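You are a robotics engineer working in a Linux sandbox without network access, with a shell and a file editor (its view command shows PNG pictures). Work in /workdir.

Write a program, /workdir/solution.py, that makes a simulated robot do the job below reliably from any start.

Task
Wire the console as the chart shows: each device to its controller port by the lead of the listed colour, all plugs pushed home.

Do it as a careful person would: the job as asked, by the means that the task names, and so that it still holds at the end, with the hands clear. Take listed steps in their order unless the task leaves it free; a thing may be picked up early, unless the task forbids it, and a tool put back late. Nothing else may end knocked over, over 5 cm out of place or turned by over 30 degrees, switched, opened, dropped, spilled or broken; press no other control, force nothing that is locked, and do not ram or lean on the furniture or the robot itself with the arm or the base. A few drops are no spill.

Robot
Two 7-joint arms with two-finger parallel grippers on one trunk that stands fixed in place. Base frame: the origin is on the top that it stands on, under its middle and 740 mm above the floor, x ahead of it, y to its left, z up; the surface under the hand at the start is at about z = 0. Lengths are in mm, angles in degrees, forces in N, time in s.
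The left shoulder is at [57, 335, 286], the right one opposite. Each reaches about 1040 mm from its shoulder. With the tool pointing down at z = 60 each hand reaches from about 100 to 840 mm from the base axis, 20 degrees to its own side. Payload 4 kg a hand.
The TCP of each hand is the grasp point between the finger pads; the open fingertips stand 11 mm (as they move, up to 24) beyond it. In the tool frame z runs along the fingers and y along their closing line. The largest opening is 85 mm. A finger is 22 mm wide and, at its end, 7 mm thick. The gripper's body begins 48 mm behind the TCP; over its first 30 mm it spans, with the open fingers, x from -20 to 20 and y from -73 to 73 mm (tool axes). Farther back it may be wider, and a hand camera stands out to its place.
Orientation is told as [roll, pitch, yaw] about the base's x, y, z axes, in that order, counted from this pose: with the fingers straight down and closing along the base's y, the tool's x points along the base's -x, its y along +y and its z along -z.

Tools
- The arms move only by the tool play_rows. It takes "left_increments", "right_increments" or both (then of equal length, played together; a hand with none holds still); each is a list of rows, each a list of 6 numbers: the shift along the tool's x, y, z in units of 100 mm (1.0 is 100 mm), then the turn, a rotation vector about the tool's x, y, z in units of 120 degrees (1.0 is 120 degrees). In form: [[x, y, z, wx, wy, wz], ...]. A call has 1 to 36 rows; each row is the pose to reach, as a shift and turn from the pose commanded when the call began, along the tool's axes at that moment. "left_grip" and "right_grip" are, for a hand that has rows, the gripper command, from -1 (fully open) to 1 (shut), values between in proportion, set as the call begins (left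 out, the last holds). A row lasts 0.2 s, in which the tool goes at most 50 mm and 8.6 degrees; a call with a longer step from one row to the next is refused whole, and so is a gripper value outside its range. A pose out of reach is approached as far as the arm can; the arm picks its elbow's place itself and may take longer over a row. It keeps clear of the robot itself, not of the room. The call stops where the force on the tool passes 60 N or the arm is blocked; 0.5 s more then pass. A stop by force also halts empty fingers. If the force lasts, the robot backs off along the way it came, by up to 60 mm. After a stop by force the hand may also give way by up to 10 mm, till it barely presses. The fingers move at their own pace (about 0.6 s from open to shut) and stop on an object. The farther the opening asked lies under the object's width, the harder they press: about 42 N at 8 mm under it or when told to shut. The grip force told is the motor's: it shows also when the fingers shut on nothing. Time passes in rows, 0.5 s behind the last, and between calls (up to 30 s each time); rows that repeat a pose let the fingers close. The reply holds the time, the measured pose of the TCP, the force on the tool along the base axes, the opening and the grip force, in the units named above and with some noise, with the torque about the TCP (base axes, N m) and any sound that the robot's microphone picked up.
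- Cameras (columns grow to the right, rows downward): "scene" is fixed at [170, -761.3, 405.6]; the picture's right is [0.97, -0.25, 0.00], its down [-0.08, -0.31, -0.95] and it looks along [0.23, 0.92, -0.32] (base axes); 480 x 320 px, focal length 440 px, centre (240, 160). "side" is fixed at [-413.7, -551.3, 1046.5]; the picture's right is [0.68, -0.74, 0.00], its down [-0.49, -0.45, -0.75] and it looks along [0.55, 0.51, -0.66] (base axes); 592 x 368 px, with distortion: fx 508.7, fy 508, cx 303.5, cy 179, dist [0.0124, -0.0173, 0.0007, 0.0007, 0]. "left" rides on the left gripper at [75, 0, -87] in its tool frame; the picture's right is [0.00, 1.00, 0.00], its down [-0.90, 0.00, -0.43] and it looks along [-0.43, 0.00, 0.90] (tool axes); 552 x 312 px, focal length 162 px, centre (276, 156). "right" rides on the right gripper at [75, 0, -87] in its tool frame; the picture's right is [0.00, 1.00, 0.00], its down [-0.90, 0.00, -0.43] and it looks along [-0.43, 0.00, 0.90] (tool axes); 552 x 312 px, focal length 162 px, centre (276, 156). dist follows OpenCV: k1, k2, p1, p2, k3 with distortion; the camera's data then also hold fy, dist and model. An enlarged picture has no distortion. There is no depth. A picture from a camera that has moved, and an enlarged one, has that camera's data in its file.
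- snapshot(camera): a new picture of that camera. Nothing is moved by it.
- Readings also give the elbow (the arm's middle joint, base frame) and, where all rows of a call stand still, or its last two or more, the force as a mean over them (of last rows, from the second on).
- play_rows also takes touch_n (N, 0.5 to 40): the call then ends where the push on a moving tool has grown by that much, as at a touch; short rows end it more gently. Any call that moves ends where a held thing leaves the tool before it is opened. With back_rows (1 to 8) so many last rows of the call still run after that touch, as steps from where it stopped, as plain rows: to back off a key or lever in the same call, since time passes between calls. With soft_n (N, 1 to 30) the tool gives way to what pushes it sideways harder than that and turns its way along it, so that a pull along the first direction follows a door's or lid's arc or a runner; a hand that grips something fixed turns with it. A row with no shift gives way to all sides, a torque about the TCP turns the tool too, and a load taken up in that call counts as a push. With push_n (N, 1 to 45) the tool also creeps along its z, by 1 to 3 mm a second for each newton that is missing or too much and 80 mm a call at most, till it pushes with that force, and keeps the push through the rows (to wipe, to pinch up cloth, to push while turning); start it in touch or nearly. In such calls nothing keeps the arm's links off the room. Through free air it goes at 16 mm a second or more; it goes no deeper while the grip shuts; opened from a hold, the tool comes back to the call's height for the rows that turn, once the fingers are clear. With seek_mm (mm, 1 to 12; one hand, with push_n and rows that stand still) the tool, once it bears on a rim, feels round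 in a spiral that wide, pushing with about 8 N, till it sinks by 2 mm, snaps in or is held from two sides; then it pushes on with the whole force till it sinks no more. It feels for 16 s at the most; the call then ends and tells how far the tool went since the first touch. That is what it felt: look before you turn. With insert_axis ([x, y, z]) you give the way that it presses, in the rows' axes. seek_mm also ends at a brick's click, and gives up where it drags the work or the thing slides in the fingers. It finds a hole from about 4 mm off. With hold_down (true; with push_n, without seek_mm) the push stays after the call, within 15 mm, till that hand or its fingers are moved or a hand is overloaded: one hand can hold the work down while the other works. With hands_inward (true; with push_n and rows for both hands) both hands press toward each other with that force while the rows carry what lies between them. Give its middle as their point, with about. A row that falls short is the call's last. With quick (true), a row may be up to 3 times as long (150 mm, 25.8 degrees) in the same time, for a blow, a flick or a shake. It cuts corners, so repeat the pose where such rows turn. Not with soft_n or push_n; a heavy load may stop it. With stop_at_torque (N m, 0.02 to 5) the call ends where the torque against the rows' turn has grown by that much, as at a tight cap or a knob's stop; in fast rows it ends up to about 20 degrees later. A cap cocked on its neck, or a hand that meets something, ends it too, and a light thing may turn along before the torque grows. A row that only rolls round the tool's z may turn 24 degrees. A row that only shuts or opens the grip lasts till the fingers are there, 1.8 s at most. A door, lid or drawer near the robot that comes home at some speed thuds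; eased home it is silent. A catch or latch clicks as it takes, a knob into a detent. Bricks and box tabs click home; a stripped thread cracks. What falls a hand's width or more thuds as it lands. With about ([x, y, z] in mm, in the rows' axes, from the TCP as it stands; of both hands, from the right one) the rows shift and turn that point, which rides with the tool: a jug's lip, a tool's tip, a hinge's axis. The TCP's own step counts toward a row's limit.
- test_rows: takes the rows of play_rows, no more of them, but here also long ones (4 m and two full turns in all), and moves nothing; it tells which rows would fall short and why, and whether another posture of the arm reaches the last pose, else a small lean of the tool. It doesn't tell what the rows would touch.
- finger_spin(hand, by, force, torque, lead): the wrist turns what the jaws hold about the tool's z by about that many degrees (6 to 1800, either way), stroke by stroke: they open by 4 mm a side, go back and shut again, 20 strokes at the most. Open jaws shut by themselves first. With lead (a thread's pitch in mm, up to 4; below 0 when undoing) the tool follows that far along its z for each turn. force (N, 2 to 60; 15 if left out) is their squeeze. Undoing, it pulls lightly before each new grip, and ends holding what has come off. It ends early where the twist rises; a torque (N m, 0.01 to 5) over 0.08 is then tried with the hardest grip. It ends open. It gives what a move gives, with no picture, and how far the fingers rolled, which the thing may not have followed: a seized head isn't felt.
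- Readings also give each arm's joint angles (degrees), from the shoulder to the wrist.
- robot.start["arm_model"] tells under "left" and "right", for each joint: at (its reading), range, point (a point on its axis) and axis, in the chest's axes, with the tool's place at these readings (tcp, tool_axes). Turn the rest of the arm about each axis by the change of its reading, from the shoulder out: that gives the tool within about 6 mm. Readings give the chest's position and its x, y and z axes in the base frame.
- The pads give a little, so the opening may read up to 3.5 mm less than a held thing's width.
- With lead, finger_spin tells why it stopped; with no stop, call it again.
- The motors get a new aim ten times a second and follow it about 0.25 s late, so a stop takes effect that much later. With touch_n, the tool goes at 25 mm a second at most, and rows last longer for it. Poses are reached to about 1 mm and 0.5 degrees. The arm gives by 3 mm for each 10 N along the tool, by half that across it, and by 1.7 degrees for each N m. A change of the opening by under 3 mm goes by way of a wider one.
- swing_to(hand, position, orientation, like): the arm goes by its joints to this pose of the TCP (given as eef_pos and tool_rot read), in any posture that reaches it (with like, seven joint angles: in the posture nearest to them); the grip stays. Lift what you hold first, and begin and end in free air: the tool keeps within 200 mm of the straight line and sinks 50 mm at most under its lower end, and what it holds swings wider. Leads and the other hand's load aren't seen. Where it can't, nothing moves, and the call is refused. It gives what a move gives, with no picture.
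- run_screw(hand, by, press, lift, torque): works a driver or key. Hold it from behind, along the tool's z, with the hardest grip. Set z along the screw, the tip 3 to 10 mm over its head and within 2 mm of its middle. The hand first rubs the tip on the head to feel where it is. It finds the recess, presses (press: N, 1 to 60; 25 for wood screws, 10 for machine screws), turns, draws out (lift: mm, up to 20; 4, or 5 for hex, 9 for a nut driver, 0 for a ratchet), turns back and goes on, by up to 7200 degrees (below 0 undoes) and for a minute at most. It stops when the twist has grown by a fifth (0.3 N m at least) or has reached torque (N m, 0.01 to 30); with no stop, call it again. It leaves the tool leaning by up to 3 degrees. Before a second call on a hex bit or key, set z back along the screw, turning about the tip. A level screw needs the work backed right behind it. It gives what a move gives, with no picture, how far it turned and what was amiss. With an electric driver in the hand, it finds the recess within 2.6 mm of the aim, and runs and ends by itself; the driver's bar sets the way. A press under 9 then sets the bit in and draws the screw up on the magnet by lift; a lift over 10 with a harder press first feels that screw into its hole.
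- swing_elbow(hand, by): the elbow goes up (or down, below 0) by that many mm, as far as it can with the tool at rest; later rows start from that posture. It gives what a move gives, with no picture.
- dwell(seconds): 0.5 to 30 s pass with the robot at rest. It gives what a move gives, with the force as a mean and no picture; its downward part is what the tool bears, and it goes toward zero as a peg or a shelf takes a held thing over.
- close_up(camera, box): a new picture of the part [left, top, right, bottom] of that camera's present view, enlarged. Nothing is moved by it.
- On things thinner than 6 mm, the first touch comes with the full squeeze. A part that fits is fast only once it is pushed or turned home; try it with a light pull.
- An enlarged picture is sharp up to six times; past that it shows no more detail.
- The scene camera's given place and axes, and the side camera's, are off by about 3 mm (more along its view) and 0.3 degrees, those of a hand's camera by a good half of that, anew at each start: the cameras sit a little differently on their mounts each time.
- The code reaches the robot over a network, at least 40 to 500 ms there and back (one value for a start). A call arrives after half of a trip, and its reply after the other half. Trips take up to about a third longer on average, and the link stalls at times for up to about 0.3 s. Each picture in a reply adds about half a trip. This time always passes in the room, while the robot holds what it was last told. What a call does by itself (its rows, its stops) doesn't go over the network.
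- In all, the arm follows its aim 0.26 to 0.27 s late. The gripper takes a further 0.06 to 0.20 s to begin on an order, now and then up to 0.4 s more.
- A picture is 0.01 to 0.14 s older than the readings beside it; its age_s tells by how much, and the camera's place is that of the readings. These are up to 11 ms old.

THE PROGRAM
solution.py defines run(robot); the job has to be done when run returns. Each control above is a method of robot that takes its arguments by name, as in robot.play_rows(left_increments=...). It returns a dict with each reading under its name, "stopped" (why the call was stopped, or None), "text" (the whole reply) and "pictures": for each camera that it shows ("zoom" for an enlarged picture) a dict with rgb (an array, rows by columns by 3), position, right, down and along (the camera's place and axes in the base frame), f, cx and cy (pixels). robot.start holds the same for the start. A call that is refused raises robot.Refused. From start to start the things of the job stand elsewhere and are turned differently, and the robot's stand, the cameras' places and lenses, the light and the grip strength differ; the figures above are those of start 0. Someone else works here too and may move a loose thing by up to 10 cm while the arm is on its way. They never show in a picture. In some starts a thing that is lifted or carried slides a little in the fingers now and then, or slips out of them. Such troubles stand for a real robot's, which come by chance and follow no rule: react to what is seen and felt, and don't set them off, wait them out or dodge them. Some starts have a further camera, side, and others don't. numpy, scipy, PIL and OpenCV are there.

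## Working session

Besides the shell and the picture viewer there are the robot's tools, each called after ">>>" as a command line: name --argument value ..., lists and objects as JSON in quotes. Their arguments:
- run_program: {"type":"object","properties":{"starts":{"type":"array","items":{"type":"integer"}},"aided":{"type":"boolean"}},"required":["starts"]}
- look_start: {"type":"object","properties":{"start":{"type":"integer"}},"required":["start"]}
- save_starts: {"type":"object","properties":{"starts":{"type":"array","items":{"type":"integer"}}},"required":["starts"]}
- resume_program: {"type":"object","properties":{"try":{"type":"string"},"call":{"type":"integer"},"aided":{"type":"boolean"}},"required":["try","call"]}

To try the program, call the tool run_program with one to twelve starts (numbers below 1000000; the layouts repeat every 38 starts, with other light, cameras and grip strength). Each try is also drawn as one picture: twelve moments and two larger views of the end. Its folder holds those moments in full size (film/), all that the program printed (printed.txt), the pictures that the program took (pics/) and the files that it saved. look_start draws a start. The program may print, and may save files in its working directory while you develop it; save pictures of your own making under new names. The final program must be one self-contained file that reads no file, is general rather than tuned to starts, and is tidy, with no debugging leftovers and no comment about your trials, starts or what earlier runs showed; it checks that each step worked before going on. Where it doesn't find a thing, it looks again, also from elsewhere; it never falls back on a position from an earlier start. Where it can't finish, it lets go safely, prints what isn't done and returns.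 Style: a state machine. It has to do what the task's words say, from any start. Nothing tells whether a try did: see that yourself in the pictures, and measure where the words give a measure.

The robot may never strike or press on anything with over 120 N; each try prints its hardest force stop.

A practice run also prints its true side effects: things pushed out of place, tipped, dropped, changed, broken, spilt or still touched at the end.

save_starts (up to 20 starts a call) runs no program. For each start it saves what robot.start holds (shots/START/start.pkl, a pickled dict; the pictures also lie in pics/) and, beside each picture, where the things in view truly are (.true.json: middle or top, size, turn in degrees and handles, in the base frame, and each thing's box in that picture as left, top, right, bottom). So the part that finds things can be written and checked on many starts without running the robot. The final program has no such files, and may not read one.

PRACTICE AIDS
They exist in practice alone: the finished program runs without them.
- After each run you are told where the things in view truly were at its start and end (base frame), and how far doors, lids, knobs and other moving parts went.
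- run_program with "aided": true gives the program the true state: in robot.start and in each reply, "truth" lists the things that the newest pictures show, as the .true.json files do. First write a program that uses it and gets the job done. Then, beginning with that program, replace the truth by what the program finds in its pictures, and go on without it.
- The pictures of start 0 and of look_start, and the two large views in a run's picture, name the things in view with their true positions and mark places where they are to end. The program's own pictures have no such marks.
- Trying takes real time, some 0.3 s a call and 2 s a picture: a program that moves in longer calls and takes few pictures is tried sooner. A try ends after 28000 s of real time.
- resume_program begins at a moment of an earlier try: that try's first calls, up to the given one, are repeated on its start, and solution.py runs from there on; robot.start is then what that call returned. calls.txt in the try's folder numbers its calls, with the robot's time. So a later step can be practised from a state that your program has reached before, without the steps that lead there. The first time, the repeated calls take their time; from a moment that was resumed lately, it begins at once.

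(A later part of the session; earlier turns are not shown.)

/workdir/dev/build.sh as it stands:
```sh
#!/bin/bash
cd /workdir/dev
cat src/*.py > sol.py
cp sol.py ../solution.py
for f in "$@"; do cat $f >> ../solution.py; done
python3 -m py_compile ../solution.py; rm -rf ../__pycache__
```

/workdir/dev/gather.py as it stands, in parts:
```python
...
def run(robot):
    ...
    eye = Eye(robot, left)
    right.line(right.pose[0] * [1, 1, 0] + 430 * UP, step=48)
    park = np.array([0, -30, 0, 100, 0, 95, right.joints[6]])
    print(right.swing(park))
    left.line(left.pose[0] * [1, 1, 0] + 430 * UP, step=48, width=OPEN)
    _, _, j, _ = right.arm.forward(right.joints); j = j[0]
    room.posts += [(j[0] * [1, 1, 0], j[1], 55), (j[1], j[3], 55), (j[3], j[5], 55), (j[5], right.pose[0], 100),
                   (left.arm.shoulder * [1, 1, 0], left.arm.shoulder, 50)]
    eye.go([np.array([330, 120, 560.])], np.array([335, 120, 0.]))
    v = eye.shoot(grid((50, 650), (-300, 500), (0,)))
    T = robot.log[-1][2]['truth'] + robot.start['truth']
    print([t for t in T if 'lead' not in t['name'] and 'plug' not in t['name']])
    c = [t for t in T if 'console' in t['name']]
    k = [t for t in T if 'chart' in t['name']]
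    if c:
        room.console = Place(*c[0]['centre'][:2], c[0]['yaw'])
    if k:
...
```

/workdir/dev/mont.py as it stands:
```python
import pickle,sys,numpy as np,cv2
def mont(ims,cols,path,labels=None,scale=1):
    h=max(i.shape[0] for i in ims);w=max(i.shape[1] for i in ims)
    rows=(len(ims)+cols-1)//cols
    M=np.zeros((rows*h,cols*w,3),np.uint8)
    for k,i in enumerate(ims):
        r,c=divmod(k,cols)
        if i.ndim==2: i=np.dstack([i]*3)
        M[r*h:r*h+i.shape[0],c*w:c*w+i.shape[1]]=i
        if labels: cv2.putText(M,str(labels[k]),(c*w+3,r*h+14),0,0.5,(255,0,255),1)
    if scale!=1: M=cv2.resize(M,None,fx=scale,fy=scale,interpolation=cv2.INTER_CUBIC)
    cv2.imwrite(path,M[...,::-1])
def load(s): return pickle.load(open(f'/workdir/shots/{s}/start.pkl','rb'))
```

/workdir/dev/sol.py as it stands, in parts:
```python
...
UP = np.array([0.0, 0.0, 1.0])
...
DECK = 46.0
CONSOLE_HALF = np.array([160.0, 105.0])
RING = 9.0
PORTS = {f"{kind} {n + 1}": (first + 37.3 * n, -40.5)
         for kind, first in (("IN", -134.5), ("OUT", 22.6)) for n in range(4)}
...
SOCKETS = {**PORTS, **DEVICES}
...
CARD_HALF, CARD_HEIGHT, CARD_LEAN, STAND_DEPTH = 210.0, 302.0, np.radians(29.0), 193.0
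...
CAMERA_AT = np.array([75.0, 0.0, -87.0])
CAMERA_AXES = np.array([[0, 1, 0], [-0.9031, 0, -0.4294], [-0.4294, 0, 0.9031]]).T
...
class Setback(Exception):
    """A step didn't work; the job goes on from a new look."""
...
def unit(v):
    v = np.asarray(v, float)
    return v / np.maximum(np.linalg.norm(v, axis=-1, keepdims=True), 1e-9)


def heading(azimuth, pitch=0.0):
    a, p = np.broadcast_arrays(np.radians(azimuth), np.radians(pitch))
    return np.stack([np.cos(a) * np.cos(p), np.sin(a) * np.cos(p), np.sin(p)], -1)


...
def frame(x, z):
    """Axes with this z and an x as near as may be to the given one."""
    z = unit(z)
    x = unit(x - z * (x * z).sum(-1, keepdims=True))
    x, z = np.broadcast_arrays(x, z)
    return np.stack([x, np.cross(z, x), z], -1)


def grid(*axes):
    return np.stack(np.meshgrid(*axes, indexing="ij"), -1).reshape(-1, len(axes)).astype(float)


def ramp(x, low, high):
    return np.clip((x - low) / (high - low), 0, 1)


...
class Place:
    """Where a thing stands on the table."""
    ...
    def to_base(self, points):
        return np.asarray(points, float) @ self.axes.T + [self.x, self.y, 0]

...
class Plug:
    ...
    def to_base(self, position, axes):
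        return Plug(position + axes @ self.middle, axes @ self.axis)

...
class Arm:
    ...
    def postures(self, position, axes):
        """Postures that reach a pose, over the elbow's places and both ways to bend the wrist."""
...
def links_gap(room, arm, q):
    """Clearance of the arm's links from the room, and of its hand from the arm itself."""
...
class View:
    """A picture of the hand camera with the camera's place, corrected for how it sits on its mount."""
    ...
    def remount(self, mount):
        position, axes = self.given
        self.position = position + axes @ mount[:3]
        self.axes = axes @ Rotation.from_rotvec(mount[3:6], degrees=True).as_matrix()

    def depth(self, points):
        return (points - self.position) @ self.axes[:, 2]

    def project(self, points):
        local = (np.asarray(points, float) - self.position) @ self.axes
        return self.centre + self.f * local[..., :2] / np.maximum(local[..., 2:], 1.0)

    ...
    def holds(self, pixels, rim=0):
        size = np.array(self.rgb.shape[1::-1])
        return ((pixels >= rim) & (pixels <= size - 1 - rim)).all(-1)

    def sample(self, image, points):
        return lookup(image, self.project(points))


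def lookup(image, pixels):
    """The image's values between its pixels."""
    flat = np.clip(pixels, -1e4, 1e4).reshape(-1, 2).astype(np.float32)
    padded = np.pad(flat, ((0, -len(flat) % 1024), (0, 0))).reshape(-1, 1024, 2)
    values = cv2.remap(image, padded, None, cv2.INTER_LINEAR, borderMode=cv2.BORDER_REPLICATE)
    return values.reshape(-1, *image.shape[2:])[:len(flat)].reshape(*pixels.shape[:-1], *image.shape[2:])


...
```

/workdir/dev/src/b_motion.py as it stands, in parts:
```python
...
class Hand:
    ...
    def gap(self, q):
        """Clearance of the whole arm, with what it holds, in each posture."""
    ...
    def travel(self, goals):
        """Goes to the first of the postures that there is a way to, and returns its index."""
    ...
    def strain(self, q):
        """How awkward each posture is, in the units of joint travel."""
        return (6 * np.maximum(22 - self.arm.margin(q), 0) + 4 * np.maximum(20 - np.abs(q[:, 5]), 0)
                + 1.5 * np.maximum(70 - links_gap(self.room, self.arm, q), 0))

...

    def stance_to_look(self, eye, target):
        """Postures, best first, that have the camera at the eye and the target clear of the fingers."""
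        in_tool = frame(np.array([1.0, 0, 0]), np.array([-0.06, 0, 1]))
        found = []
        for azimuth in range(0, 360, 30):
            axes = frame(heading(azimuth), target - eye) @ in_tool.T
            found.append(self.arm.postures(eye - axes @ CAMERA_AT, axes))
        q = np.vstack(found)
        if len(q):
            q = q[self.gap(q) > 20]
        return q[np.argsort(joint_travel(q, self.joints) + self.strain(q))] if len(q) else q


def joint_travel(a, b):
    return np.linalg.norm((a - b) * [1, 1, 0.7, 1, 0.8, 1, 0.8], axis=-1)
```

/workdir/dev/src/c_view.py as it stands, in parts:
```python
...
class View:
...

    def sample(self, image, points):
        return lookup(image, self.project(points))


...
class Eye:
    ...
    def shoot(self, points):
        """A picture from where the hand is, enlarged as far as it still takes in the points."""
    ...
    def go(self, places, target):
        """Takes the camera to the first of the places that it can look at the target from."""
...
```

View /workdir/view/a.png

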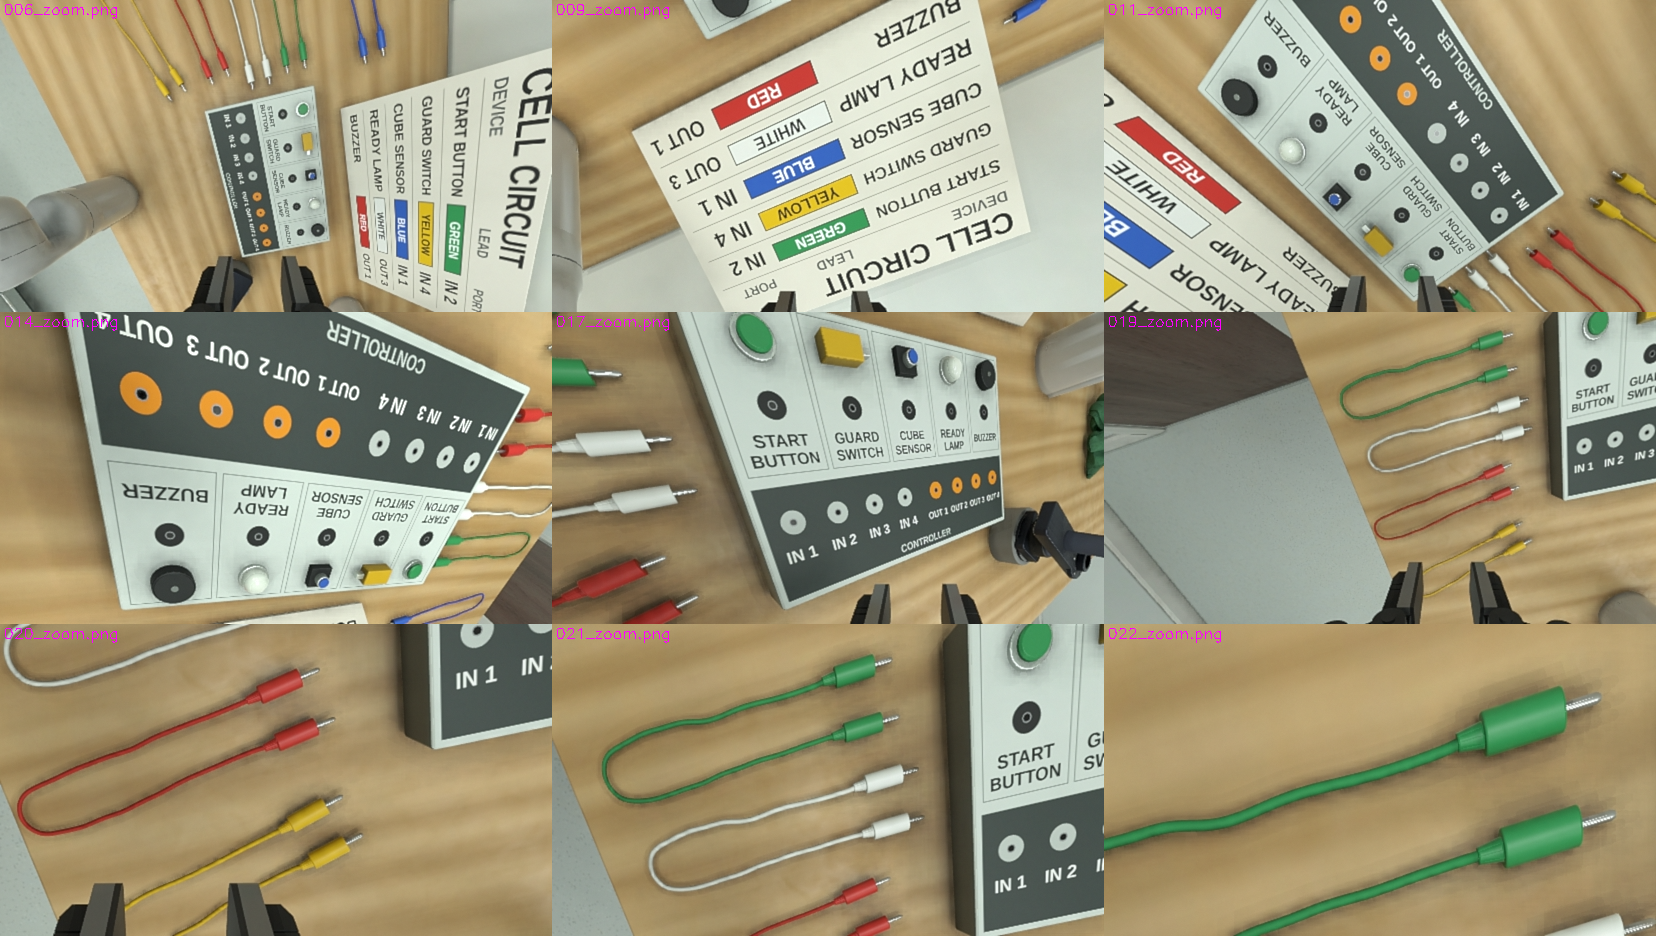

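```bash
cd /workdir/dev; cat > src/d_console.py <<'EOF'


# ---------------------------------------------------------------- the console

def peak_of(scores):
    """The highest score and its place (column, row), to a fraction of a cell."""
    row, column = np.unravel_index(scores.argmax(), scores.shape)
    place = np.array([column, row], float)
    if 0 < row < scores.shape[0] - 1 and 0 < column < scores.shape[1] - 1:
        for k, (a, b, c) in enumerate((scores[row, column - 1:column + 2], scores[row - 1:row + 2, column])):
            place[k] += 0.5 * (a - c) / min(a - 2 * b + c, -1e-9)
    return float(scores[row, column]), place


def sheet(xs, ys, z):
    """Points of a level plane, laid out like a picture's pixels."""
    x, y = np.meshgrid(xs, ys)
    return np.dstack([x, y, np.full(x.shape, z)])


def find_console(view, around):
    """The console's rough place, by its dark and light halves and its outline; and how well that fits."""
    x, y, _ = np.moveaxis(sheet(np.arange(-180, 181, 5), np.arange(-125, 126, 5), DECK), -1, 0)
    outside = ((np.abs(x) > CONSOLE_HALF[0]) | (np.abs(y) > CONSOLE_HALF[1])).astype(np.float32)
    light = ((y > -13) | (y < -97) | (np.abs(x) > 153)).astype(np.float32)[4:-4, 4:-4]
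    brightness = np.log(view.rgb.mean(2) + 10)
    warmth = ramp((view.rgb[..., 0] - view.rgb[..., 2]) / (view.rgb[..., 0] + view.rgb[..., 2] + 20), -0.15, 0.35)
    span = np.arange(-520, 521, 5)
    plane = sheet(span, span, DECK)
    best = (-1.0, None)
    for yaw in range(-180, 180, 4):
        place = Place(*around[:2], yaw)
        seen = view.sample(np.dstack([brightness, warmth]), place.to_base(plane))
        scores = (cv2.matchTemplate(seen[4:-4, 4:-4, 0].copy(), light, cv2.TM_CCOEFF_NORMED)
                  + cv2.matchTemplate(seen[..., 1].copy(), outside, cv2.TM_CCOEFF_NORMED)) / 2
        score, cell = peak_of(scores)
        if score > best[0]:
            best = score, Place(*place.to_base([*(span[0] + 5 * cell + [180, 125]), 0])[:2], yaw)
    return best[1], best[0]


def find_rings(view, console, names, reach):
    """Where in the picture the sockets' rings are, each sought within reach of its expected place."""
    cell = 0.5
    radius = np.linalg.norm(sheet(*[np.arange(-13, 13.1, cell)] * 2, 0), axis=-1)
    disc = ramp(RING - radius, -0.4, 0.4).astype(np.float32)
    mask = ((radius > 4.5) & (radius < 13)).astype(np.float32)
    span = np.arange(-13 - reach, 13.1 + reach, cell)
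    found = {}
    for name in names:
        socket = np.array([*SOCKETS[name], 0])
        pixels = view.project(console.to_base(sheet(span, span, DECK) + socket))
        if not view.holds(view.project(console.to_base(grid((-11, 11), (-11, 11), (DECK,)) + socket))).all():
            continue
        patch = lookup(view.rgb.max(2), pixels)
        scores = cv2.matchTemplate(patch, disc if name in PORTS else 1 - disc, cv2.TM_CCOEFF_NORMED, mask=mask)
        score, place = peak_of(np.nan_to_num(scores, posinf=0, neginf=0))
        offset = place * cell - reach
        if score > 0.8 and np.abs(offset).max() < reach - cell:
            found[name] = view.project(console.to_base(socket + [*offset, DECK]))
    return found


def ring_errors(view, console, rings):
    """How far, in mm across the line of sight, the rings are seen from where the console has them."""
    points = console.to_base([[*SOCKETS[name], DECK] for name in rings])
    return (view.project(points) - list(rings.values())) * view.depth(points)[:, None] / view.f


def fit_console(views, console, mount=None, reach=12):
    """The console's place from its rings, and with a first guess of the camera's mount, that mount too."""
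    def errors(x):
        for view in views if mount is not None else ():
            view.remount(x[3:])
        parts = [ring_errors(view, Place(*x[:3]), rings).ravel() for view, rings in zip(views, sightings) if rings]
        return np.concatenate(parts + [x[3:] / [2, 2, 2, 0.25, 0.25, 0.25] * 0.15] * (mount is not None))

    x = np.r_[console.x, console.y, console.yaw, [] if mount is None else mount]
    for _ in range(2):
        sightings = [find_rings(view, Place(*x[:3]), SOCKETS, reach) for view in views]
        if sum(map(len, sightings)) < 3:
            raise Setback("the console's sockets aren't seen")
        x = least_squares(errors, x, loss="soft_l1", f_scale=0.3).x
        reach = 4
    miss = np.abs(errors(x))
    if np.median(miss) > 1.0:
        raise Setback("the console's sockets don't fit its pattern")
    return Place(*x[:3]), x[3:]
EOF
cat > lib.py <<'EOF'
import pickle,sys,glob,time,json
import numpy as np, cv2
from sol import *
from mont import mont, load
np.set_printoptions(precision=2,suppress=True,linewidth=200)
def readlog(run):
    L=pickle.load(open(glob.glob(f'/workdir/runs/{run}')[0]+'/log.pkl','rb'))
    for n,kw,o,t in L:
        for p in o.get('pictures',{}).values(): p['rgb']=cv2.imdecode(p['rgb'],-1)
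    return L
def views(L,mount=np.zeros(6)):
    out=[]
    for i,(n,kw,o,t) in enumerate(L):
        if n in('close_up','snapshot'):
            v=View(o['pictures']['zoom' if n=='close_up' else 'left'],mount); v.n=i; v.truth=o.get('truth',[]); v.reply=o; out.append(v)
    return out
def truth(L,word):
    for n,kw,o,t in L:
        for x in o.get('truth',[]):
            if word in x['name']: return x
def u8(a): return np.clip(a,0,255).astype(np.uint8)
EOF
./build.sh gather.py wrap.py; cat > t_con.py <<'EOF'
from lib import *
for r in ['008_start0','008_start10','008_start12']:
    L=readlog(r); V=views(L); t=time.time()
    c,s=find_console(V[0],[330,120]); print(r,c,s,time.time()-t,truth(L,'console'))
    c,_=fit_console(V[:1],c); print(c)
    t=time.time(); c,m=fit_console(V[2:5],c,np.zeros(6)); print(c,m,time.time()-t)
    for v in V[2:5]:
        R=find_rings(v,c,SOCKETS,4); print(len(R),ring_errors(v,c,R).T)
print(L[5][2].keys(), L[5][2]['text'])
EOF
python3 t_con.py
```

```text
008_start0 Place(x=np.float64(287.92512354566236), y=np.float64(-63.69928789803717), yaw=-100) 0.6732949018478394 0.6015286445617676 {'name': 'wiring console', 'centre': [286.0, -64.0, 32.0], 'size': [320.0, 210.0, 63.0], 'yaw': -103.0, 'tilt': 0, 'foot_top_z': [0.0, 63.0]}Traceback (most recent call last):
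  File "/workdir/dev/t_con.py", line 5, in <module>
    c,_=fit_console(V[:1],c); print(c)
        ~~~~~~~~~~~^^^^^^^^^
  File "/workdir/dev/sol.py", line 664, in fit_console
    x = least_squares(errors, x, loss="soft_l1", f_scale=0.3).x
        ~~~~~~~~~~~~~^^^^^^^^^^^^^^^^^^^^^^^^^^^^^^^^^^^^^^^^
    return func(*args, **kwargs)
    vector_fun = VectorFunction(
        fun_wrapped,
    ...<6 lines>...
        workers=workers
    )
    self._update_fun()
    ~~~~~~~~~~~~~~~~^^
    self.f = self.fun_wrapped(xp_copy(self.x))
             ~~~~~~~~~~~~~~~~^^^^^^^^^^^^^^^^^
    return np.atleast_1d(self.fun(x))
                         ~~~~~~~~^^^
    return self.f(x, *self.args, **self.kwargs)
           ~~~~~~^^^^^^^^^^^^^^^^^^^^^^^^^^^^^^
  File "/workdir/dev/sol.py", line 657, in errors
    return np.concatenate(parts + [x[3:] / [2, 2, 2, 0.25, 0.25, 0.25] * 0.15] * (mount is not None))
                                   ~~~~~~^~~~~~~~~~~~~~~~~~~~~~~~~~~~~
ValueError: operands could not be broadcast together with shapes (0,) (6,) 
```

```bash
cd /workdir/dev; python3 - <<'EOF'
s=open('src/d_console.py').read()
i=s.index('def fit_console')
s=s[:i]+'''def fit_console(views, console, calibrate=False, reach=14):
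    """The console's place from its rings; to calibrate, the camera's place on its mount is fitted along with it."""
    def errors(x):
        if calibrate:
            for view in views:
                view.remount(x[3:])
        parts = [ring_errors(view, Place(*x[:3]), rings).ravel() for view, rings in zip(views, sightings) if rings]
        return np.concatenate(parts + [0.04 * x[3:6], 0.3 * x[6:]])

    x = np.r_[console.x, console.y, console.yaw, np.zeros(6 * calibrate)]
    for _ in range(2):
        sightings = [find_rings(view, Place(*x[:3]), SOCKETS, reach) for view in views]
        if sum(map(len, sightings)) < 3:
            raise Setback("the console's sockets aren't seen")
        x = least_squares(errors, x, loss="soft_l1", f_scale=0.3).x
        reach = 5
    if np.median(np.abs(errors(x))) > 1.0:
        raise Setback("the console's sockets don't fit its pattern")
    return Place(*x[:3]), x[3:]
'''
open('src/d_console.py','w').write(s)
EOF
./build.sh gather.py wrap.py; sed -i 's/c,np.zeros(6))/c,True)/' t_con.py; python3 t_con.py
```

```text
008_start0 Place(x=np.float64(287.92512354566236), y=np.float64(-63.69928789803717), yaw=-100) 0.6732949018478394 0.5835895538330078 {'name': 'wiring console', 'centre': [286.0, -64.0, 32.0], 'size': [320.0, 210.0, 63.0], 'yaw': -103.0, 'tilt': 0, 'foot_top_z': [0.0, 63.0]}
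Place(x=np.float64(287.36604518243496), y=np.float64(-65.79212857455954), yaw=np.float64(-102.71416268488692))
Place(x=np.float64(286.4825934858953), y=np.float64(-64.16719716276081), yaw=np.float64(-103.03346290599139)) [-1.68  2.2  -2.54  0.24 -0.13  0.12] 0.8380815982818604
11 [[-0.01  0.06 -0.02 -0.07 -0.06 -0.12 -0.15 -0.2  -0.32 -0.37 -0.39]
 [-0.02 -0.13 -0.07 -0.08  0.07  0.08  0.06 -0.17 -0.14 -0.16  0.07]]
11 [[ 0.26  0.2   0.19  0.2   0.2   0.24  0.22 -0.    0.03 -0.03  0.01]
 [ 0.1   0.06  0.06 -0.02  0.1   0.14  0.19 -0.1  -0.09 -0.12  0.15]]
11 [[-0.03 -0.04  0.   -0.06 -0.09 -0.07 -0.17  0.04  0.07  0.14  0.22]
 [-0.16 -0.11 -0.18 -0.09  0.01  0.03  0.06  0.05  0.08  0.11  0.22]]
008_start10 Place(x=np.float64(272.3050736598989), y=np.float64(42.934970746189734), yaw=-140) 0.7625659108161926 0.6768198013305664 {'name': 'wiring console', 'centre': [271.0, 40.0, 32.0], 'size': [320.0, 210.0, 63.0], 'yaw': -138.0, 'tilt': 0, 'foot_top_z': [0.0, 63.0]}
Place(x=np.float64(272.9456743605565), y=np.float64(42.546666950322795), yaw=np.float64(-138.17123222402458))
Place(x=np.float64(271.577852640361), y=np.float64(42.060332510897155), yaw=np.float64(-138.19954530905335)) [ 0.2   0.64  0.95 -0.06 -0.01  0.05] 0.9712660312652588
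11 [[-0.06 -0.21 -0.16 -0.19 -0.14 -0.12 -0.5  -0.42 -0.39 -0.26 -0.16]
 [-0.22 -0.35 -0.25 -0.25 -0.19 -0.15 -0.15 -0.06 -0.11  0.09  0.21]]
13 [[ 0.3   0.11  0.16  0.16  0.25  0.25  0.27  0.27  0.03  0.06  0.03  0.3   0.5 ]
 [ 0.02 -0.03 -0.03 -0.06 -0.04 -0.05 -0.03 -0.01  0.23  0.22  0.17  0.11  0.07]]
13 [[-0.1  -0.04 -0.06 -0.01 -0.04 -0.    0.04  0.07  0.1  -0.05 -0.02 -0.03  0.03]
 [ 0.16  0.12  0.12  0.18  0.2   0.13  0.23  0.19 -0.09 -0.08 -0.15 -0.1  -0.11]]
008_start12 Place(x=np.float64(241.53664223164037), y=np.float64(93.28425959687448), yaw=-144) 0.7367154359817505 0.4081294536590576 {'name': 'wiring console', 'centre': [242.0, 97.0, 32.0], 'size': [320.0, 210.0, 63.0], 'yaw': -142.0, 'tilt': 0, 'foot_top_z': [0.0, 63.0]}
Place(x=np.float64(242.25278908694898), y=np.float64(92.93171290743167), yaw=np.float64(-142.09046832336443))
Place(x=np.float64(242.84271172652228), y=np.float64(96.64222236359927), yaw=np.float64(-141.958133762936)) [ 1.91 -0.49 -4.78  0.02 -0.21 -0.16] 0.8014156818389893
8 [[-0.25 -0.3  -0.31 -0.31 -0.23 -0.11 -0.13 -0.16]
 [ 0.25 -0.01 -0.08 -0.06 -0.16  0.1  -0.13 -0.29]]
12 [[ 0.22  0.1   0.07 -0.02  0.07  0.07  0.06 -0.17 -0.1  -0.1   0.06  0.31]
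 [-0.16 -0.07  0.04  0.16  0.37  0.44  0.61  0.05  0.18  0.34  0.54  0.72]]
9 [[ 0.16  0.19  0.19  0.25  0.3   0.06 -0.01  0.    0.  ]
 [-0.13  0.   -0.05 -0.19 -0.3  -0.26 -0.26 -0.26 -0.39]]
dict_keys(['stopped', 'text', '1.42 times; it has an f, cx and cy of its own', 'truth', 'pictures']) 1.42 times; it has an f, cx and cy of its own
```

```bash
cd /workdir/dev; python3 - <<'EOF'
s=open('src/b_motion.py').read()
i=s.index('    def stance_to_look'); j=s.index('def joint_travel')
s=s[:i]+'''    def stances_to_look(self, eye, points):
        """Postures, best first, that have the camera at the eye and the points in clear view."""
        sight = unit(unit(points - eye).mean(0))
        found, costs = [np.zeros((0, 7))], [np.zeros(0)]
        for azimuth, dip in grid(np.arange(0, 360, 20), (-0.15, -0.4)):
            axes = frame(heading(azimuth) + 0.01 * UP, sight) @ frame(np.array([1.0, 0, 0]), np.array([dip, 0, 1])).T
            hidden = 1 - in_clear_view((points - eye) @ axes @ CAMERA_AXES).mean()
            q = self.arm.postures(eye - axes @ CAMERA_AT, axes) if hidden < 0.5 else []
            if len(q):
                found.append(q)
                costs.append(1500 * hidden + joint_travel(q, self.joints))
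        q, cost = np.vstack(found), np.concatenate(costs)
        if not len(q):
            return q
        order = np.argsort(cost + self.strain(q))
        return q[order[self.gap(q)[order] > 20]]


def in_clear_view(local):
    """Whether points, in the camera's frame, are in its picture and not behind the fingers."""
    x, y = np.moveaxis(local[..., :2] / np.maximum(local[..., 2:], 1.0), -1, 0)
    return (np.abs(x) < 1.68) & (np.abs(y) < 0.94) & (y < 0.055 + 0.42 * np.maximum(np.abs(x) - 0.22, 0))


'''+s[j:]
s=s.replace('''                + 1.5 * np.maximum(70 - links_gap(self.room, self.arm, q), 0))''','''                + 0.8 * np.maximum(np.abs(q[:, 2]) - 35, 0)
                + 1.5 * np.maximum(70 - links_gap(self.room, self.arm, q), 0))''')
open('src/b_motion.py','w').write(s)
s=open('src/c_view.py').read()
i=s.index('    def go(')
s=s[:i]+'''    def look(self, places, points):
        """A picture of the points from the first of the places that the camera can be brought to."""
        for place in places:
            try:
                self.hand.travel(self.hand.stances_to_look(place, points)[:6])
            except Setback:
                continue
            return self.shoot(points)
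        raise Setback("the camera can't be brought to look there")
'''
s=s.replace('''    def sample(self''','''    def sees(self, points):
        return self.holds(self.project(points)) & in_clear_view((points - self.position) @ self.axes)

    def sample(self''')
open('src/c_view.py','w').write(s)
s=open('src/d_console.py').read()
s=s.replace("if not view.holds(view.project(console.to_base(grid((-11, 11), (-11, 11), (DECK,)) + socket))).all():","if not view.sees(console.to_base(grid((-11, 11), (-11, 11), (DECK,)) + socket)).all():")
open('src/d_console.py','w').write(s)
s=open('gather.py').read()
i=s.index("    eye.go([np.array([330")
s=s[:i]+'''    v = eye.look([np.array([330, 90, 560.])], grid((100, 350, 600), (-330, 50, 430), (0,)))
    T = robot.log[-1][2]['truth'] + robot.start['truth']
    c, score = find_console(v, [330, 90]); print(c, score)
    room.console = fit_console([v], c)[0]
    k = [t for t in T if 'chart' in t['name']]
    if k:
        p = Place(*k[0]['centre'][:2], k[0]['yaw']); room.chart = Place(*p.to_base([0, -96, 0])[:2], p.yaw)
    else:
        room.chart = Place(*room.console.to_base([0, 135, 0])[:2], room.console.yaw)
    room.wall = Place(*room.chart.to_base([0, 231, 0])[:2], room.chart.yaw)
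    C = room.console
    rings = C.to_base(grid((-150, 0, 150), (-80, 60), (DECK,)))
    eye.look([room.chart.to_base([0, -230, 360])], room.chart.to_base([[x, h * np.sin(CARD_LEAN), h * np.cos(CARD_LEAN)] for x in (-225, 0, 225) for h in (0, 250)]))
    for place in ([0, -10, 330], [150, -90, 270], [-190, -20, 260]):
        eye.look([C.to_base(place)], rings)
    robot.dwell(seconds=1)
    eye.shoot(rings)
    eye.look([C.to_base([-280, 0, 380])], C.to_base(grid((-170, -330), (-280, 0, 300), (0,))))
    for y in (-130, 170):
        eye.shoot(C.to_base(grid((-180, -310), (y - 150, y + 150), (0,))))
'''
open('gather.py','w').write(s)
EOF
./build.sh gather.py wrap.py
```

```text
(no output)
```

>>> run_program --starts '[1,3,4,6,7,9,11,13,15,18]' --aided true

```text
start 1: the program ran to its end; ended at 49 s after 20 calls; force stops 0; side effects: none; picture: runs/009_start1/film.png
truly, at the start (base frame, mm): green lead middle [395.0, 304.0, 2.0]; green plug middle [386.0, 185.0, 7.0], turned -6.0 degrees; green plug middle [421.0, 188.0, 7.0], turned 2.0 degrees; yellow lead middle [158.0, 297.0, 2.0]; yellow plug middle [104.0, 192.0, 7.0], turned -27.0 degrees; yellow plug middle [137.0, 180.0, 7.0], turned -53.0 degrees; blue lead middle [542.0, 300.0, 2.0]; blue plug middle [527.0, 181.0, 7.0], turned -175.0 degrees; blue plug middle [562.0, 182.0, 7.0], turned -6.0 degrees; white lead middle [339.0, 307.0, 2.0]; white plug middle [316.0, 191.0, 7.0], turned -162.0 degrees; white plug middle [351.0, 188.0, 7.0], turned -10.0 degrees; red lead middle [281.0, 311.0, 2.0]; red plug middle [240.0, 198.0, 7.0], turned -106.0 degrees; red plug middle [274.0, 191.0, 7.0], turned -15.0 degrees; wiring console middle [297.0, -37.0, 32.0], turned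 -94.0 degrees
truly, at the end (base frame, mm): green lead middle [395.0, 304.0, 2.0]; green plug middle [386.0, 185.0, 7.0], turned -6.0 degrees; green plug middle [421.0, 188.0, 7.0], turned 2.0 degrees; yellow lead middle [158.0, 297.0, 2.0]; yellow plug middle [104.0, 192.0, 7.0], turned -27.0 degrees; yellow plug middle [137.0, 180.0, 7.0], turned -53.0 degrees; blue lead middle [542.0, 300.0, 2.0]; blue plug middle [527.0, 181.0, 7.0], turned -175.0 degrees; blue plug middle [562.0, 182.0, 7.0], turned -6.0 degrees; white lead middle [339.0, 307.0, 2.0]; white plug middle [316.0, 191.0, 7.0], turned -162.0 degrees; white plug middle [351.0, 188.0, 7.0], turned -10.0 degrees; red lead middle [281.0, 311.0, 2.0]; red plug middle [240.0, 198.0, 7.0], turned -106.0 degrees; red plug middle [274.0, 191.0, 7.0], turned -15.0 degrees; wiring console middle [297.0, -37.0, 32.0], turned -94.0 degrees
truly, parts that move: door lever turns from 0 (shut) to 40 (open) degrees: -0 at the start, -0 to -0 on the way, -0 at the end
                                                                                                                                                                                                                                                                                                                                                                                                                                                                                                                                                                                                                                                                                                                                                                                                                                                                                                                                                                                                                                                                                                                                                                                                                                                                                                                                                                                                             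                                                                                                                                                                                                                                                                                                                                                                                                                                                                                                                                                                                                                                                                                                                                                                                                                                                                                                                                                                                                                                                                                                                                                                             real 45 s

start 3: the program ran to its end; ended at 46 s after 21 calls; force stops 0; side effects: none; picture: runs/009_start3/film.png
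truly, at the start (base frame, mm): green lead middle [386.0, 539.0, 3.0]; green plug middle [389.0, 422.0, 7.0], turned -171.0 degrees; green plug middle [423.0, 424.0, 7.0], turned -168.0 degrees; yellow lead middle [216.0, 536.0, 3.0]; yellow plug middle [165.0, 430.0, 6.0], turned 164.0 degrees; yellow plug middle [198.0, 418.0, 6.0], turned 163.0 degrees; blue lead middle [507.0, 562.0, 2.0]; blue plug middle [509.0, 443.0, 7.0], turned -167.0 degrees; blue plug middle [543.0, 448.0, 7.0], turned 2.0 degrees; white lead middle [334.0, 559.0, 3.0]; white plug middle [316.0, 432.0, 7.0], turned -54.0 degrees; white plug middle [350.0, 451.0, 7.0], turned 177.0 degrees; red lead middle [239.0, 577.0, 6.0]; red plug middle [246.0, 458.0, 7.0], turned -176.0 degrees; red plug middle [279.0, 465.0, 6.0], turned -171.0 degrees; wiring chart middle [572.0, 171.0, 133.0], turned -89.0 degrees
truly, at the end (base frame, mm): green lead middle [386.0, 539.0, 3.0]; green plug middle [389.0, 422.0, 7.0], turned -171.0 degrees; green plug middle [423.0, 424.0, 7.0], turned -168.0 degrees; yellow lead middle [216.0, 536.0, 3.0]; yellow plug middle [165.0, 430.0, 6.0], turned 164.0 degrees; yellow plug middle [198.0, 418.0, 6.0], turned 163.0 degrees; blue lead middle [507.0, 562.0, 2.0]; blue plug middle [509.0, 443.0, 7.0], turned -167.0 degrees; blue plug middle [543.0, 448.0, 7.0], turned 2.0 degrees; white lead middle [334.0, 559.0, 3.0]; white plug middle [316.0, 432.0, 7.0], turned -54.0 degrees; white plug middle [350.0, 451.0, 7.0], turned 177.0 degrees; red lead middle [239.0, 577.0, 6.0]; red plug middle [246.0, 458.0, 7.0], turned -176.0 degrees; red plug middle [279.0, 465.0, 6.0], turned -171.0 degrees; wiring console middle [284.0, 188.0, 32.0], turned -97.0 degrees
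                                                                                                                                                                                                                                                                                                                                                                                                                                                                                                                                                                                                                                                                                                                                                                                                                                                                                                                                                                                                                                                                                                                                                                                                                                                                                                                                                                                                                                                                                                                                                                                                                                                                                                                                                                                                                                                                                                                                                                                                                                                                                                                                                                                                                                                                                                                                                                                                                                                                                                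                                                                                          real 43 s

start 4: the program ran to its end; ended at 51 s after 20 calls; force stops 0; side effects: none; picture: runs/009_start4/film.png
truly, at the start (base frame, mm): green lead middle [466.0, 544.0, 2.0]; green plug middle [441.0, 428.0, 7.0], turned -129.0 degrees; green plug middle [476.0, 425.0, 7.0], turned -8.0 degrees; yellow lead middle [286.0, 543.0, 3.0]; yellow plug middle [222.0, 442.0, 6.0], turned -25.0 degrees; yellow plug middle [253.0, 428.0, 6.0], turned -19.0 degrees; blue lead middle [534.0, 562.0, 2.0]; blue plug middle [558.0, 445.0, 7.0], turned -156.0 degrees; blue plug middle [590.0, 457.0, 7.0], turned 10.0 degrees; white lead middle [375.0, 531.0, 2.0]; white plug middle [367.0, 412.0, 7.0], turned -140.0 degrees; white plug middle [401.0, 414.0, 7.0], turned -1.0 degrees; red lead middle [317.0, 557.0, 4.0]; red plug middle [303.0, 438.0, 6.0], turned 177.0 degrees; red plug middle [332.0, 441.0, 6.0], turned 177.0 degrees; wiring console middle [377.0, 157.0, 32.0], turned -90.0 degrees
truly, at the end (base frame, mm): green lead middle [466.0, 544.0, 2.0]; green plug middle [441.0, 428.0, 7.0], turned -129.0 degrees; green plug middle [476.0, 425.0, 7.0], turned -8.0 degrees; yellow lead middle [286.0, 543.0, 3.0]; yellow plug middle [222.0, 442.0, 6.0], turned -25.0 degrees; yellow plug middle [253.0, 428.0, 6.0], turned -19.0 degrees; blue lead middle [534.0, 562.0, 2.0]; blue plug middle [558.0, 445.0, 7.0], turned -156.0 degrees; blue plug middle [590.0, 457.0, 7.0], turned 10.0 degrees; white lead middle [375.0, 531.0, 2.0]; white plug middle [367.0, 412.0, 7.0], turned -140.0 degrees; white plug middle [401.0, 414.0, 7.0], turned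 -1.0 degrees; red lead middle [317.0, 557.0, 4.0]; red plug middle [303.0, 438.0, 6.0], turned 177.0 degrees; red plug middle [332.0, 441.0, 6.0], turned 177.0 degrees; wiring console middle [377.0, 157.0, 32.0], turned -90.0 degrees
                                                                                                                                                                                                                                                                                                                                                                                                                                                                                                                                                                                                                                                                                                                                                                                                                                                                                                                                                                                                                                                                                                                                                                                                                                                                                                                                                                                                                                                                                                                                                                                                                                                                                                                                                                                                                                                                                                                                                                                                                                                                                                                                                                                                                                                     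                                                                                                                                                                                                                                                                                                                                     real 41 s

start 6: the program ran to its end; ended at 47 s after 21 calls; force stops 0; side effects: none; picture: runs/009_start6/film.png
truly, at the start (base frame, mm): green lead middle [449.0, 473.0, 2.0]; green plug middle [437.0, 354.0, 7.0], turned -133.0 degrees; green plug middle [472.0, 356.0, 7.0], turned -2.0 degrees; yellow lead middle [172.0, 493.0, 2.0]; yellow plug middle [178.0, 374.0, 7.0], turned 3.0 degrees; yellow plug middle [213.0, 381.0, 7.0], turned -23.0 degrees; blue lead middle [530.0, 507.0, 2.0]; blue plug middle [528.0, 387.0, 7.0], turned -169.0 degrees; blue plug middle [562.0, 392.0, 7.0], turned 0.0 degrees; white lead middle [385.0, 507.0, 2.0]; white plug middle [369.0, 389.0, 7.0], turned -136.0 degrees; white plug middle [403.0, 390.0, 7.0], turned -4.0 degrees; red lead middle [281.0, 484.0, 2.0]; red plug middle [295.0, 365.0, 7.0], turned -141.0 degrees; red plug middle [329.0, 375.0, 7.0], turned 12.0 degrees; wiring console middle [353.0, 117.0, 32.0], turned -81.0 degrees
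truly, at the end (base frame, mm): green lead middle [449.0, 473.0, 2.0]; green plug middle [437.0, 354.0, 7.0], turned -133.0 degrees; green plug middle [472.0, 356.0, 7.0], turned -2.0 degrees; yellow lead middle [172.0, 493.0, 2.0]; yellow plug middle [178.0, 374.0, 7.0], turned 3.0 degrees; yellow plug middle [213.0, 381.0, 7.0], turned -23.0 degrees; blue lead middle [530.0, 507.0, 2.0]; blue plug middle [528.0, 387.0, 7.0], turned -169.0 degrees; blue plug middle [562.0, 392.0, 7.0], turned 0.0 degrees; white lead middle [385.0, 507.0, 2.0]; white plug middle [369.0, 389.0, 7.0], turned -136.0 degrees; white plug middle [403.0, 390.0, 7.0], turned -4.0 degrees; red lead middle [281.0, 484.0, 2.0]; red plug middle [295.0, 365.0, 7.0], turned -141.0 degrees; red plug middle [329.0, 375.0, 7.0], turned 12.0 degrees; wiring console middle [353.0, 117.0, 32.0], turned -81.0 degrees
                                                                                                                                                                                                                                                                                                                                                                                                                                                                                                                                                                                                                                                                                                                                                                                                                                                                                                                                                                                                                                                                                                                                                                                                                                                                                                                                                                                                                                                                                                                                                               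                                                                                                                                                                                                                                                                                                                                                                                                                                                                                                                                                                                                                                                                                                                                                                                                                                                                                                                                                                                                                           real 38 s

start 7: the program ran to its end; ended at 52 s after 19 calls; force stops 0; side effects: none; picture: runs/009_start7/film.png
truly, at the start (base frame, mm): green lead middle [410.0, 395.0, 2.0]; green plug middle [391.0, 277.0, 7.0], turned -137.0 degrees; green plug middle [426.0, 277.0, 7.0], turned -5.0 degrees; yellow lead middle [186.0, 365.0, 2.0]; yellow plug middle [139.0, 255.0, 7.0], turned -28.0 degrees; yellow plug middle [173.0, 246.0, 7.0], turned -28.0 degrees; blue lead middle [501.0, 399.0, 2.0]; blue plug middle [522.0, 282.0, 7.0], turned -158.0 degrees; blue plug middle [555.0, 293.0, 7.0], turned 12.0 degrees; white lead middle [317.0, 367.0, 2.0]; white plug middle [323.0, 247.0, 7.0], turned -65.0 degrees; white plug middle [357.0, 254.0, 7.0], turned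 7.0 degrees; red lead middle [254.0, 406.0, 2.0]; red plug middle [229.0, 289.0, 7.0], turned -157.0 degrees; red plug middle [263.0, 287.0, 7.0], turned -7.0 degrees; wiring chart middle [559.0, 21.0, 133.0], turned -93.0 degrees
truly, at the end (base frame, mm): green lead middle [410.0, 395.0, 2.0]; green plug middle [391.0, 277.0, 7.0], turned -137.0 degrees; green plug middle [426.0, 277.0, 7.0], turned -5.0 degrees; yellow lead middle [186.0, 365.0, 2.0]; yellow plug middle [139.0, 255.0, 7.0], turned -28.0 degrees; yellow plug middle [173.0, 246.0, 7.0], turned -28.0 degrees; blue lead middle [501.0, 399.0, 2.0]; blue plug middle [522.0, 282.0, 7.0], turned -158.0 degrees; blue plug middle [555.0, 293.0, 7.0], turned 12.0 degrees; white lead middle [317.0, 367.0, 2.0]; white plug middle [323.0, 247.0, 7.0], turned -65.0 degrees; white plug middle [357.0, 254.0, 7.0], turned 7.0 degrees; red lead middle [254.0, 406.0, 2.0]; red plug middle [229.0, 289.0, 7.0], turned -157.0 degrees; red plug middle [263.0, 287.0, 7.0], turned -7.0 degrees; wiring console middle [309.0, 17.0, 32.0], turned -98.0 degrees
truly, parts that move: door lever turns from 0 (shut) to 40 (open) degrees: -0 at the start, -0 to -0 on the way, -0 at the end
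                                                                                                                                                                                                                                                                                                                                                                                                                                                                                                                                                                                                                                                                                                                                                                                                                                                                                                                                                                                                                                                                                                                                                                                                                                                                                                                                                                                                                                                                                                                                                                                                                                                                                                                                                                                                                                                                                                                                                                                                                                                                                                                                                                                                                                                                                                                                                                                                                                                                                                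                                                                                          real 42 s

start 9: the program ran to its end; ended at 50 s after 21 calls; force stops 0; side effects: none; picture: runs/009_start9/film.png
truly, at the start (base frame, mm): green lead middle [398.0, 509.0, 3.0]; green plug middle [390.0, 388.0, 6.0], turned -175.0 degrees; green plug middle [422.0, 394.0, 6.0], turned -173.0 degrees; yellow lead middle [131.0, 522.0, 2.0]; yellow plug middle [146.0, 404.0, 7.0], turned 7.0 degrees; yellow plug middle [180.0, 414.0, 7.0], turned -18.0 degrees; blue lead middle [428.0, 515.0, 5.0]; blue plug middle [474.0, 403.0, 6.0], turned -152.0 degrees; blue plug middle [504.0, 425.0, 6.0], turned -153.0 degrees; white lead middle [338.0, 501.0, 2.0]; white plug middle [323.0, 383.0, 7.0], turned -85.0 degrees; white plug middle [358.0, 383.0, 7.0], turned -5.0 degrees; red lead middle [264.0, 511.0, 2.0]; red plug middle [242.0, 394.0, 7.0], turned -158.0 degrees; red plug middle [277.0, 392.0, 7.0], turned -6.0 degrees; wiring chart middle [551.0, 58.0, 133.0], turned -84.0 degrees
truly, at the end (base frame, mm): green lead middle [398.0, 509.0, 3.0]; green plug middle [390.0, 388.0, 6.0], turned -175.0 degrees; green plug middle [422.0, 394.0, 6.0], turned -173.0 degrees; yellow lead middle [131.0, 522.0, 2.0]; yellow plug middle [146.0, 404.0, 7.0], turned 7.0 degrees; yellow plug middle [180.0, 414.0, 7.0], turned -18.0 degrees; blue lead middle [428.0, 515.0, 5.0]; blue plug middle [474.0, 403.0, 6.0], turned -152.0 degrees; blue plug middle [504.0, 425.0, 6.0], turned -153.0 degrees; white lead middle [338.0, 501.0, 2.0]; white plug middle [323.0, 383.0, 7.0], turned -85.0 degrees; white plug middle [358.0, 383.0, 7.0], turned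 -5.0 degrees; red lead middle [264.0, 511.0, 2.0]; red plug middle [242.0, 394.0, 7.0], turned -158.0 degrees; red plug middle [277.0, 392.0, 7.0], turned -6.0 degrees; wiring console middle [285.0, 116.0, 32.0], turned -101.0 degrees
                                                                                                                                                                                                                                                                                                                                                                                                                                                                                                                                                                                                                                                                                                                                                                                                                                                                                                                                                                                                                                                                                                                                                                                                                                                                                                                                                                                                                                                                                                                                                                                                                                                                                                                                                                                                                                                                                                                                                                                                                                                                                                                                                                                                                                                    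                                                                                                                                                                                                                                                                                                                                      real 38 s

start 11: the program ran to its end; ended at 46 s after 20 calls; force stops 0; side effects: none; picture: runs/009_start11/film.png
truly, at the start (base frame, mm): green lead middle [572.0, 209.0, 2.0]; green plug middle [478.0, 135.0, 7.0], turned -180.0 degrees; green plug middle [504.0, 111.0, 7.0], turned -47.0 degrees; yellow lead middle [362.0, 397.0, 2.0]; yellow plug middle [270.0, 322.0, 7.0], turned -50.0 degrees; yellow plug middle [296.0, 298.0, 7.0], turned -76.0 degrees; blue lead middle [639.0, 83.0, 2.0]; blue plug middle [526.0, 42.0, 7.0], turned 122.0 degrees; blue plug middle [543.0, 12.0, 7.0], turned -69.0 degrees; white lead middle [533.0, 276.0, 3.0]; white plug middle [454.0, 200.0, 7.0], turned -9.0 degrees; white plug middle [468.0, 169.0, 7.0], turned -46.0 degrees; red lead middle [474.0, 275.0, 3.0]; red plug middle [368.0, 215.0, 6.0], turned -56.0 degrees; red plug middle [392.0, 192.0, 7.0], turned -53.0 degrees; wiring console middle [256.0, 17.0, 32.0], turned -131.0 degrees
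truly, at the end (base frame, mm): green lead middle [572.0, 209.0, 2.0]; green plug middle [478.0, 135.0, 7.0], turned -180.0 degrees; green plug middle [504.0, 111.0, 7.0], turned -47.0 degrees; yellow lead middle [362.0, 397.0, 2.0]; yellow plug middle [270.0, 322.0, 7.0], turned -50.0 degrees; yellow plug middle [296.0, 298.0, 7.0], turned -76.0 degrees; blue lead middle [639.0, 83.0, 2.0]; blue plug middle [526.0, 42.0, 7.0], turned 122.0 degrees; blue plug middle [543.0, 12.0, 7.0], turned -69.0 degrees; white lead middle [533.0, 276.0, 3.0]; white plug middle [454.0, 200.0, 7.0], turned -9.0 degrees; white plug middle [468.0, 169.0, 7.0], turned -46.0 degrees; red lead middle [474.0, 275.0, 3.0]; red plug middle [368.0, 215.0, 6.0], turned -56.0 degrees; red plug middle [392.0, 192.0, 7.0], turned -53.0 degrees; wiring console middle [256.0, 17.0, 32.0], turned -131.0 degrees
                                                                                                                                                                                                                                                                                                                                                                                                                                                                                                                                                                                                                                                                                                                                                                                                                                                                                                                                                                                                                                                                                                                                                                                                                                                                                                                                                                                                                                                                                                                                                               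                                                                                                                                                                                                                                                                                                                                                                                                                                                                                                                                                                                                                                                                                                                                                                                                                                                                                                                                                                                                                           real 41 s

start 13: the program ran to its end; ended at 50 s after 19 calls; force stops 0; side effects: none; picture: runs/009_start13/film.png
truly, at the start (base frame, mm): green lead middle [458.0, 397.0, 2.0]; green plug middle [440.0, 279.0, 7.0], turned -15.0 degrees; green plug middle [474.0, 279.0, 7.0], turned -4.0 degrees; yellow lead middle [217.0, 414.0, 2.0]; yellow plug middle [180.0, 300.0, 7.0], turned -18.0 degrees; yellow plug middle [214.0, 295.0, 7.0], turned -44.0 degrees; blue lead middle [502.0, 369.0, 4.0]; blue plug middle [546.0, 257.0, 7.0], turned -152.0 degrees; blue plug middle [574.0, 275.0, 7.0], turned -147.0 degrees; white lead middle [398.0, 389.0, 2.0]; white plug middle [366.0, 274.0, 7.0], turned -147.0 degrees; white plug middle [400.0, 269.0, 7.0], turned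 -12.0 degrees; red lead middle [323.0, 428.0, 2.0]; red plug middle [285.0, 315.0, 7.0], turned -166.0 degrees; red plug middle [320.0, 309.0, 7.0], turned -14.0 degrees; wiring console middle [347.0, 8.0, 32.0], turned -102.0 degrees
truly, at the end (base frame, mm): green lead middle [458.0, 397.0, 2.0]; green plug middle [440.0, 279.0, 7.0], turned -15.0 degrees; green plug middle [474.0, 279.0, 7.0], turned -4.0 degrees; yellow lead middle [217.0, 414.0, 2.0]; yellow plug middle [180.0, 300.0, 7.0], turned -18.0 degrees; yellow plug middle [214.0, 295.0, 7.0], turned -44.0 degrees; blue lead middle [502.0, 369.0, 4.0]; blue plug middle [546.0, 257.0, 7.0], turned -152.0 degrees; blue plug middle [574.0, 275.0, 7.0], turned -147.0 degrees; white lead middle [398.0, 389.0, 2.0]; white plug middle [366.0, 274.0, 7.0], turned -147.0 degrees; white plug middle [400.0, 269.0, 7.0], turned -12.0 degrees; red lead middle [323.0, 428.0, 2.0]; red plug middle [285.0, 315.0, 7.0], turned -166.0 degrees; red plug middle [320.0, 309.0, 7.0], turned -14.0 degrees; wiring console middle [347.0, 8.0, 32.0], turned -102.0 degrees
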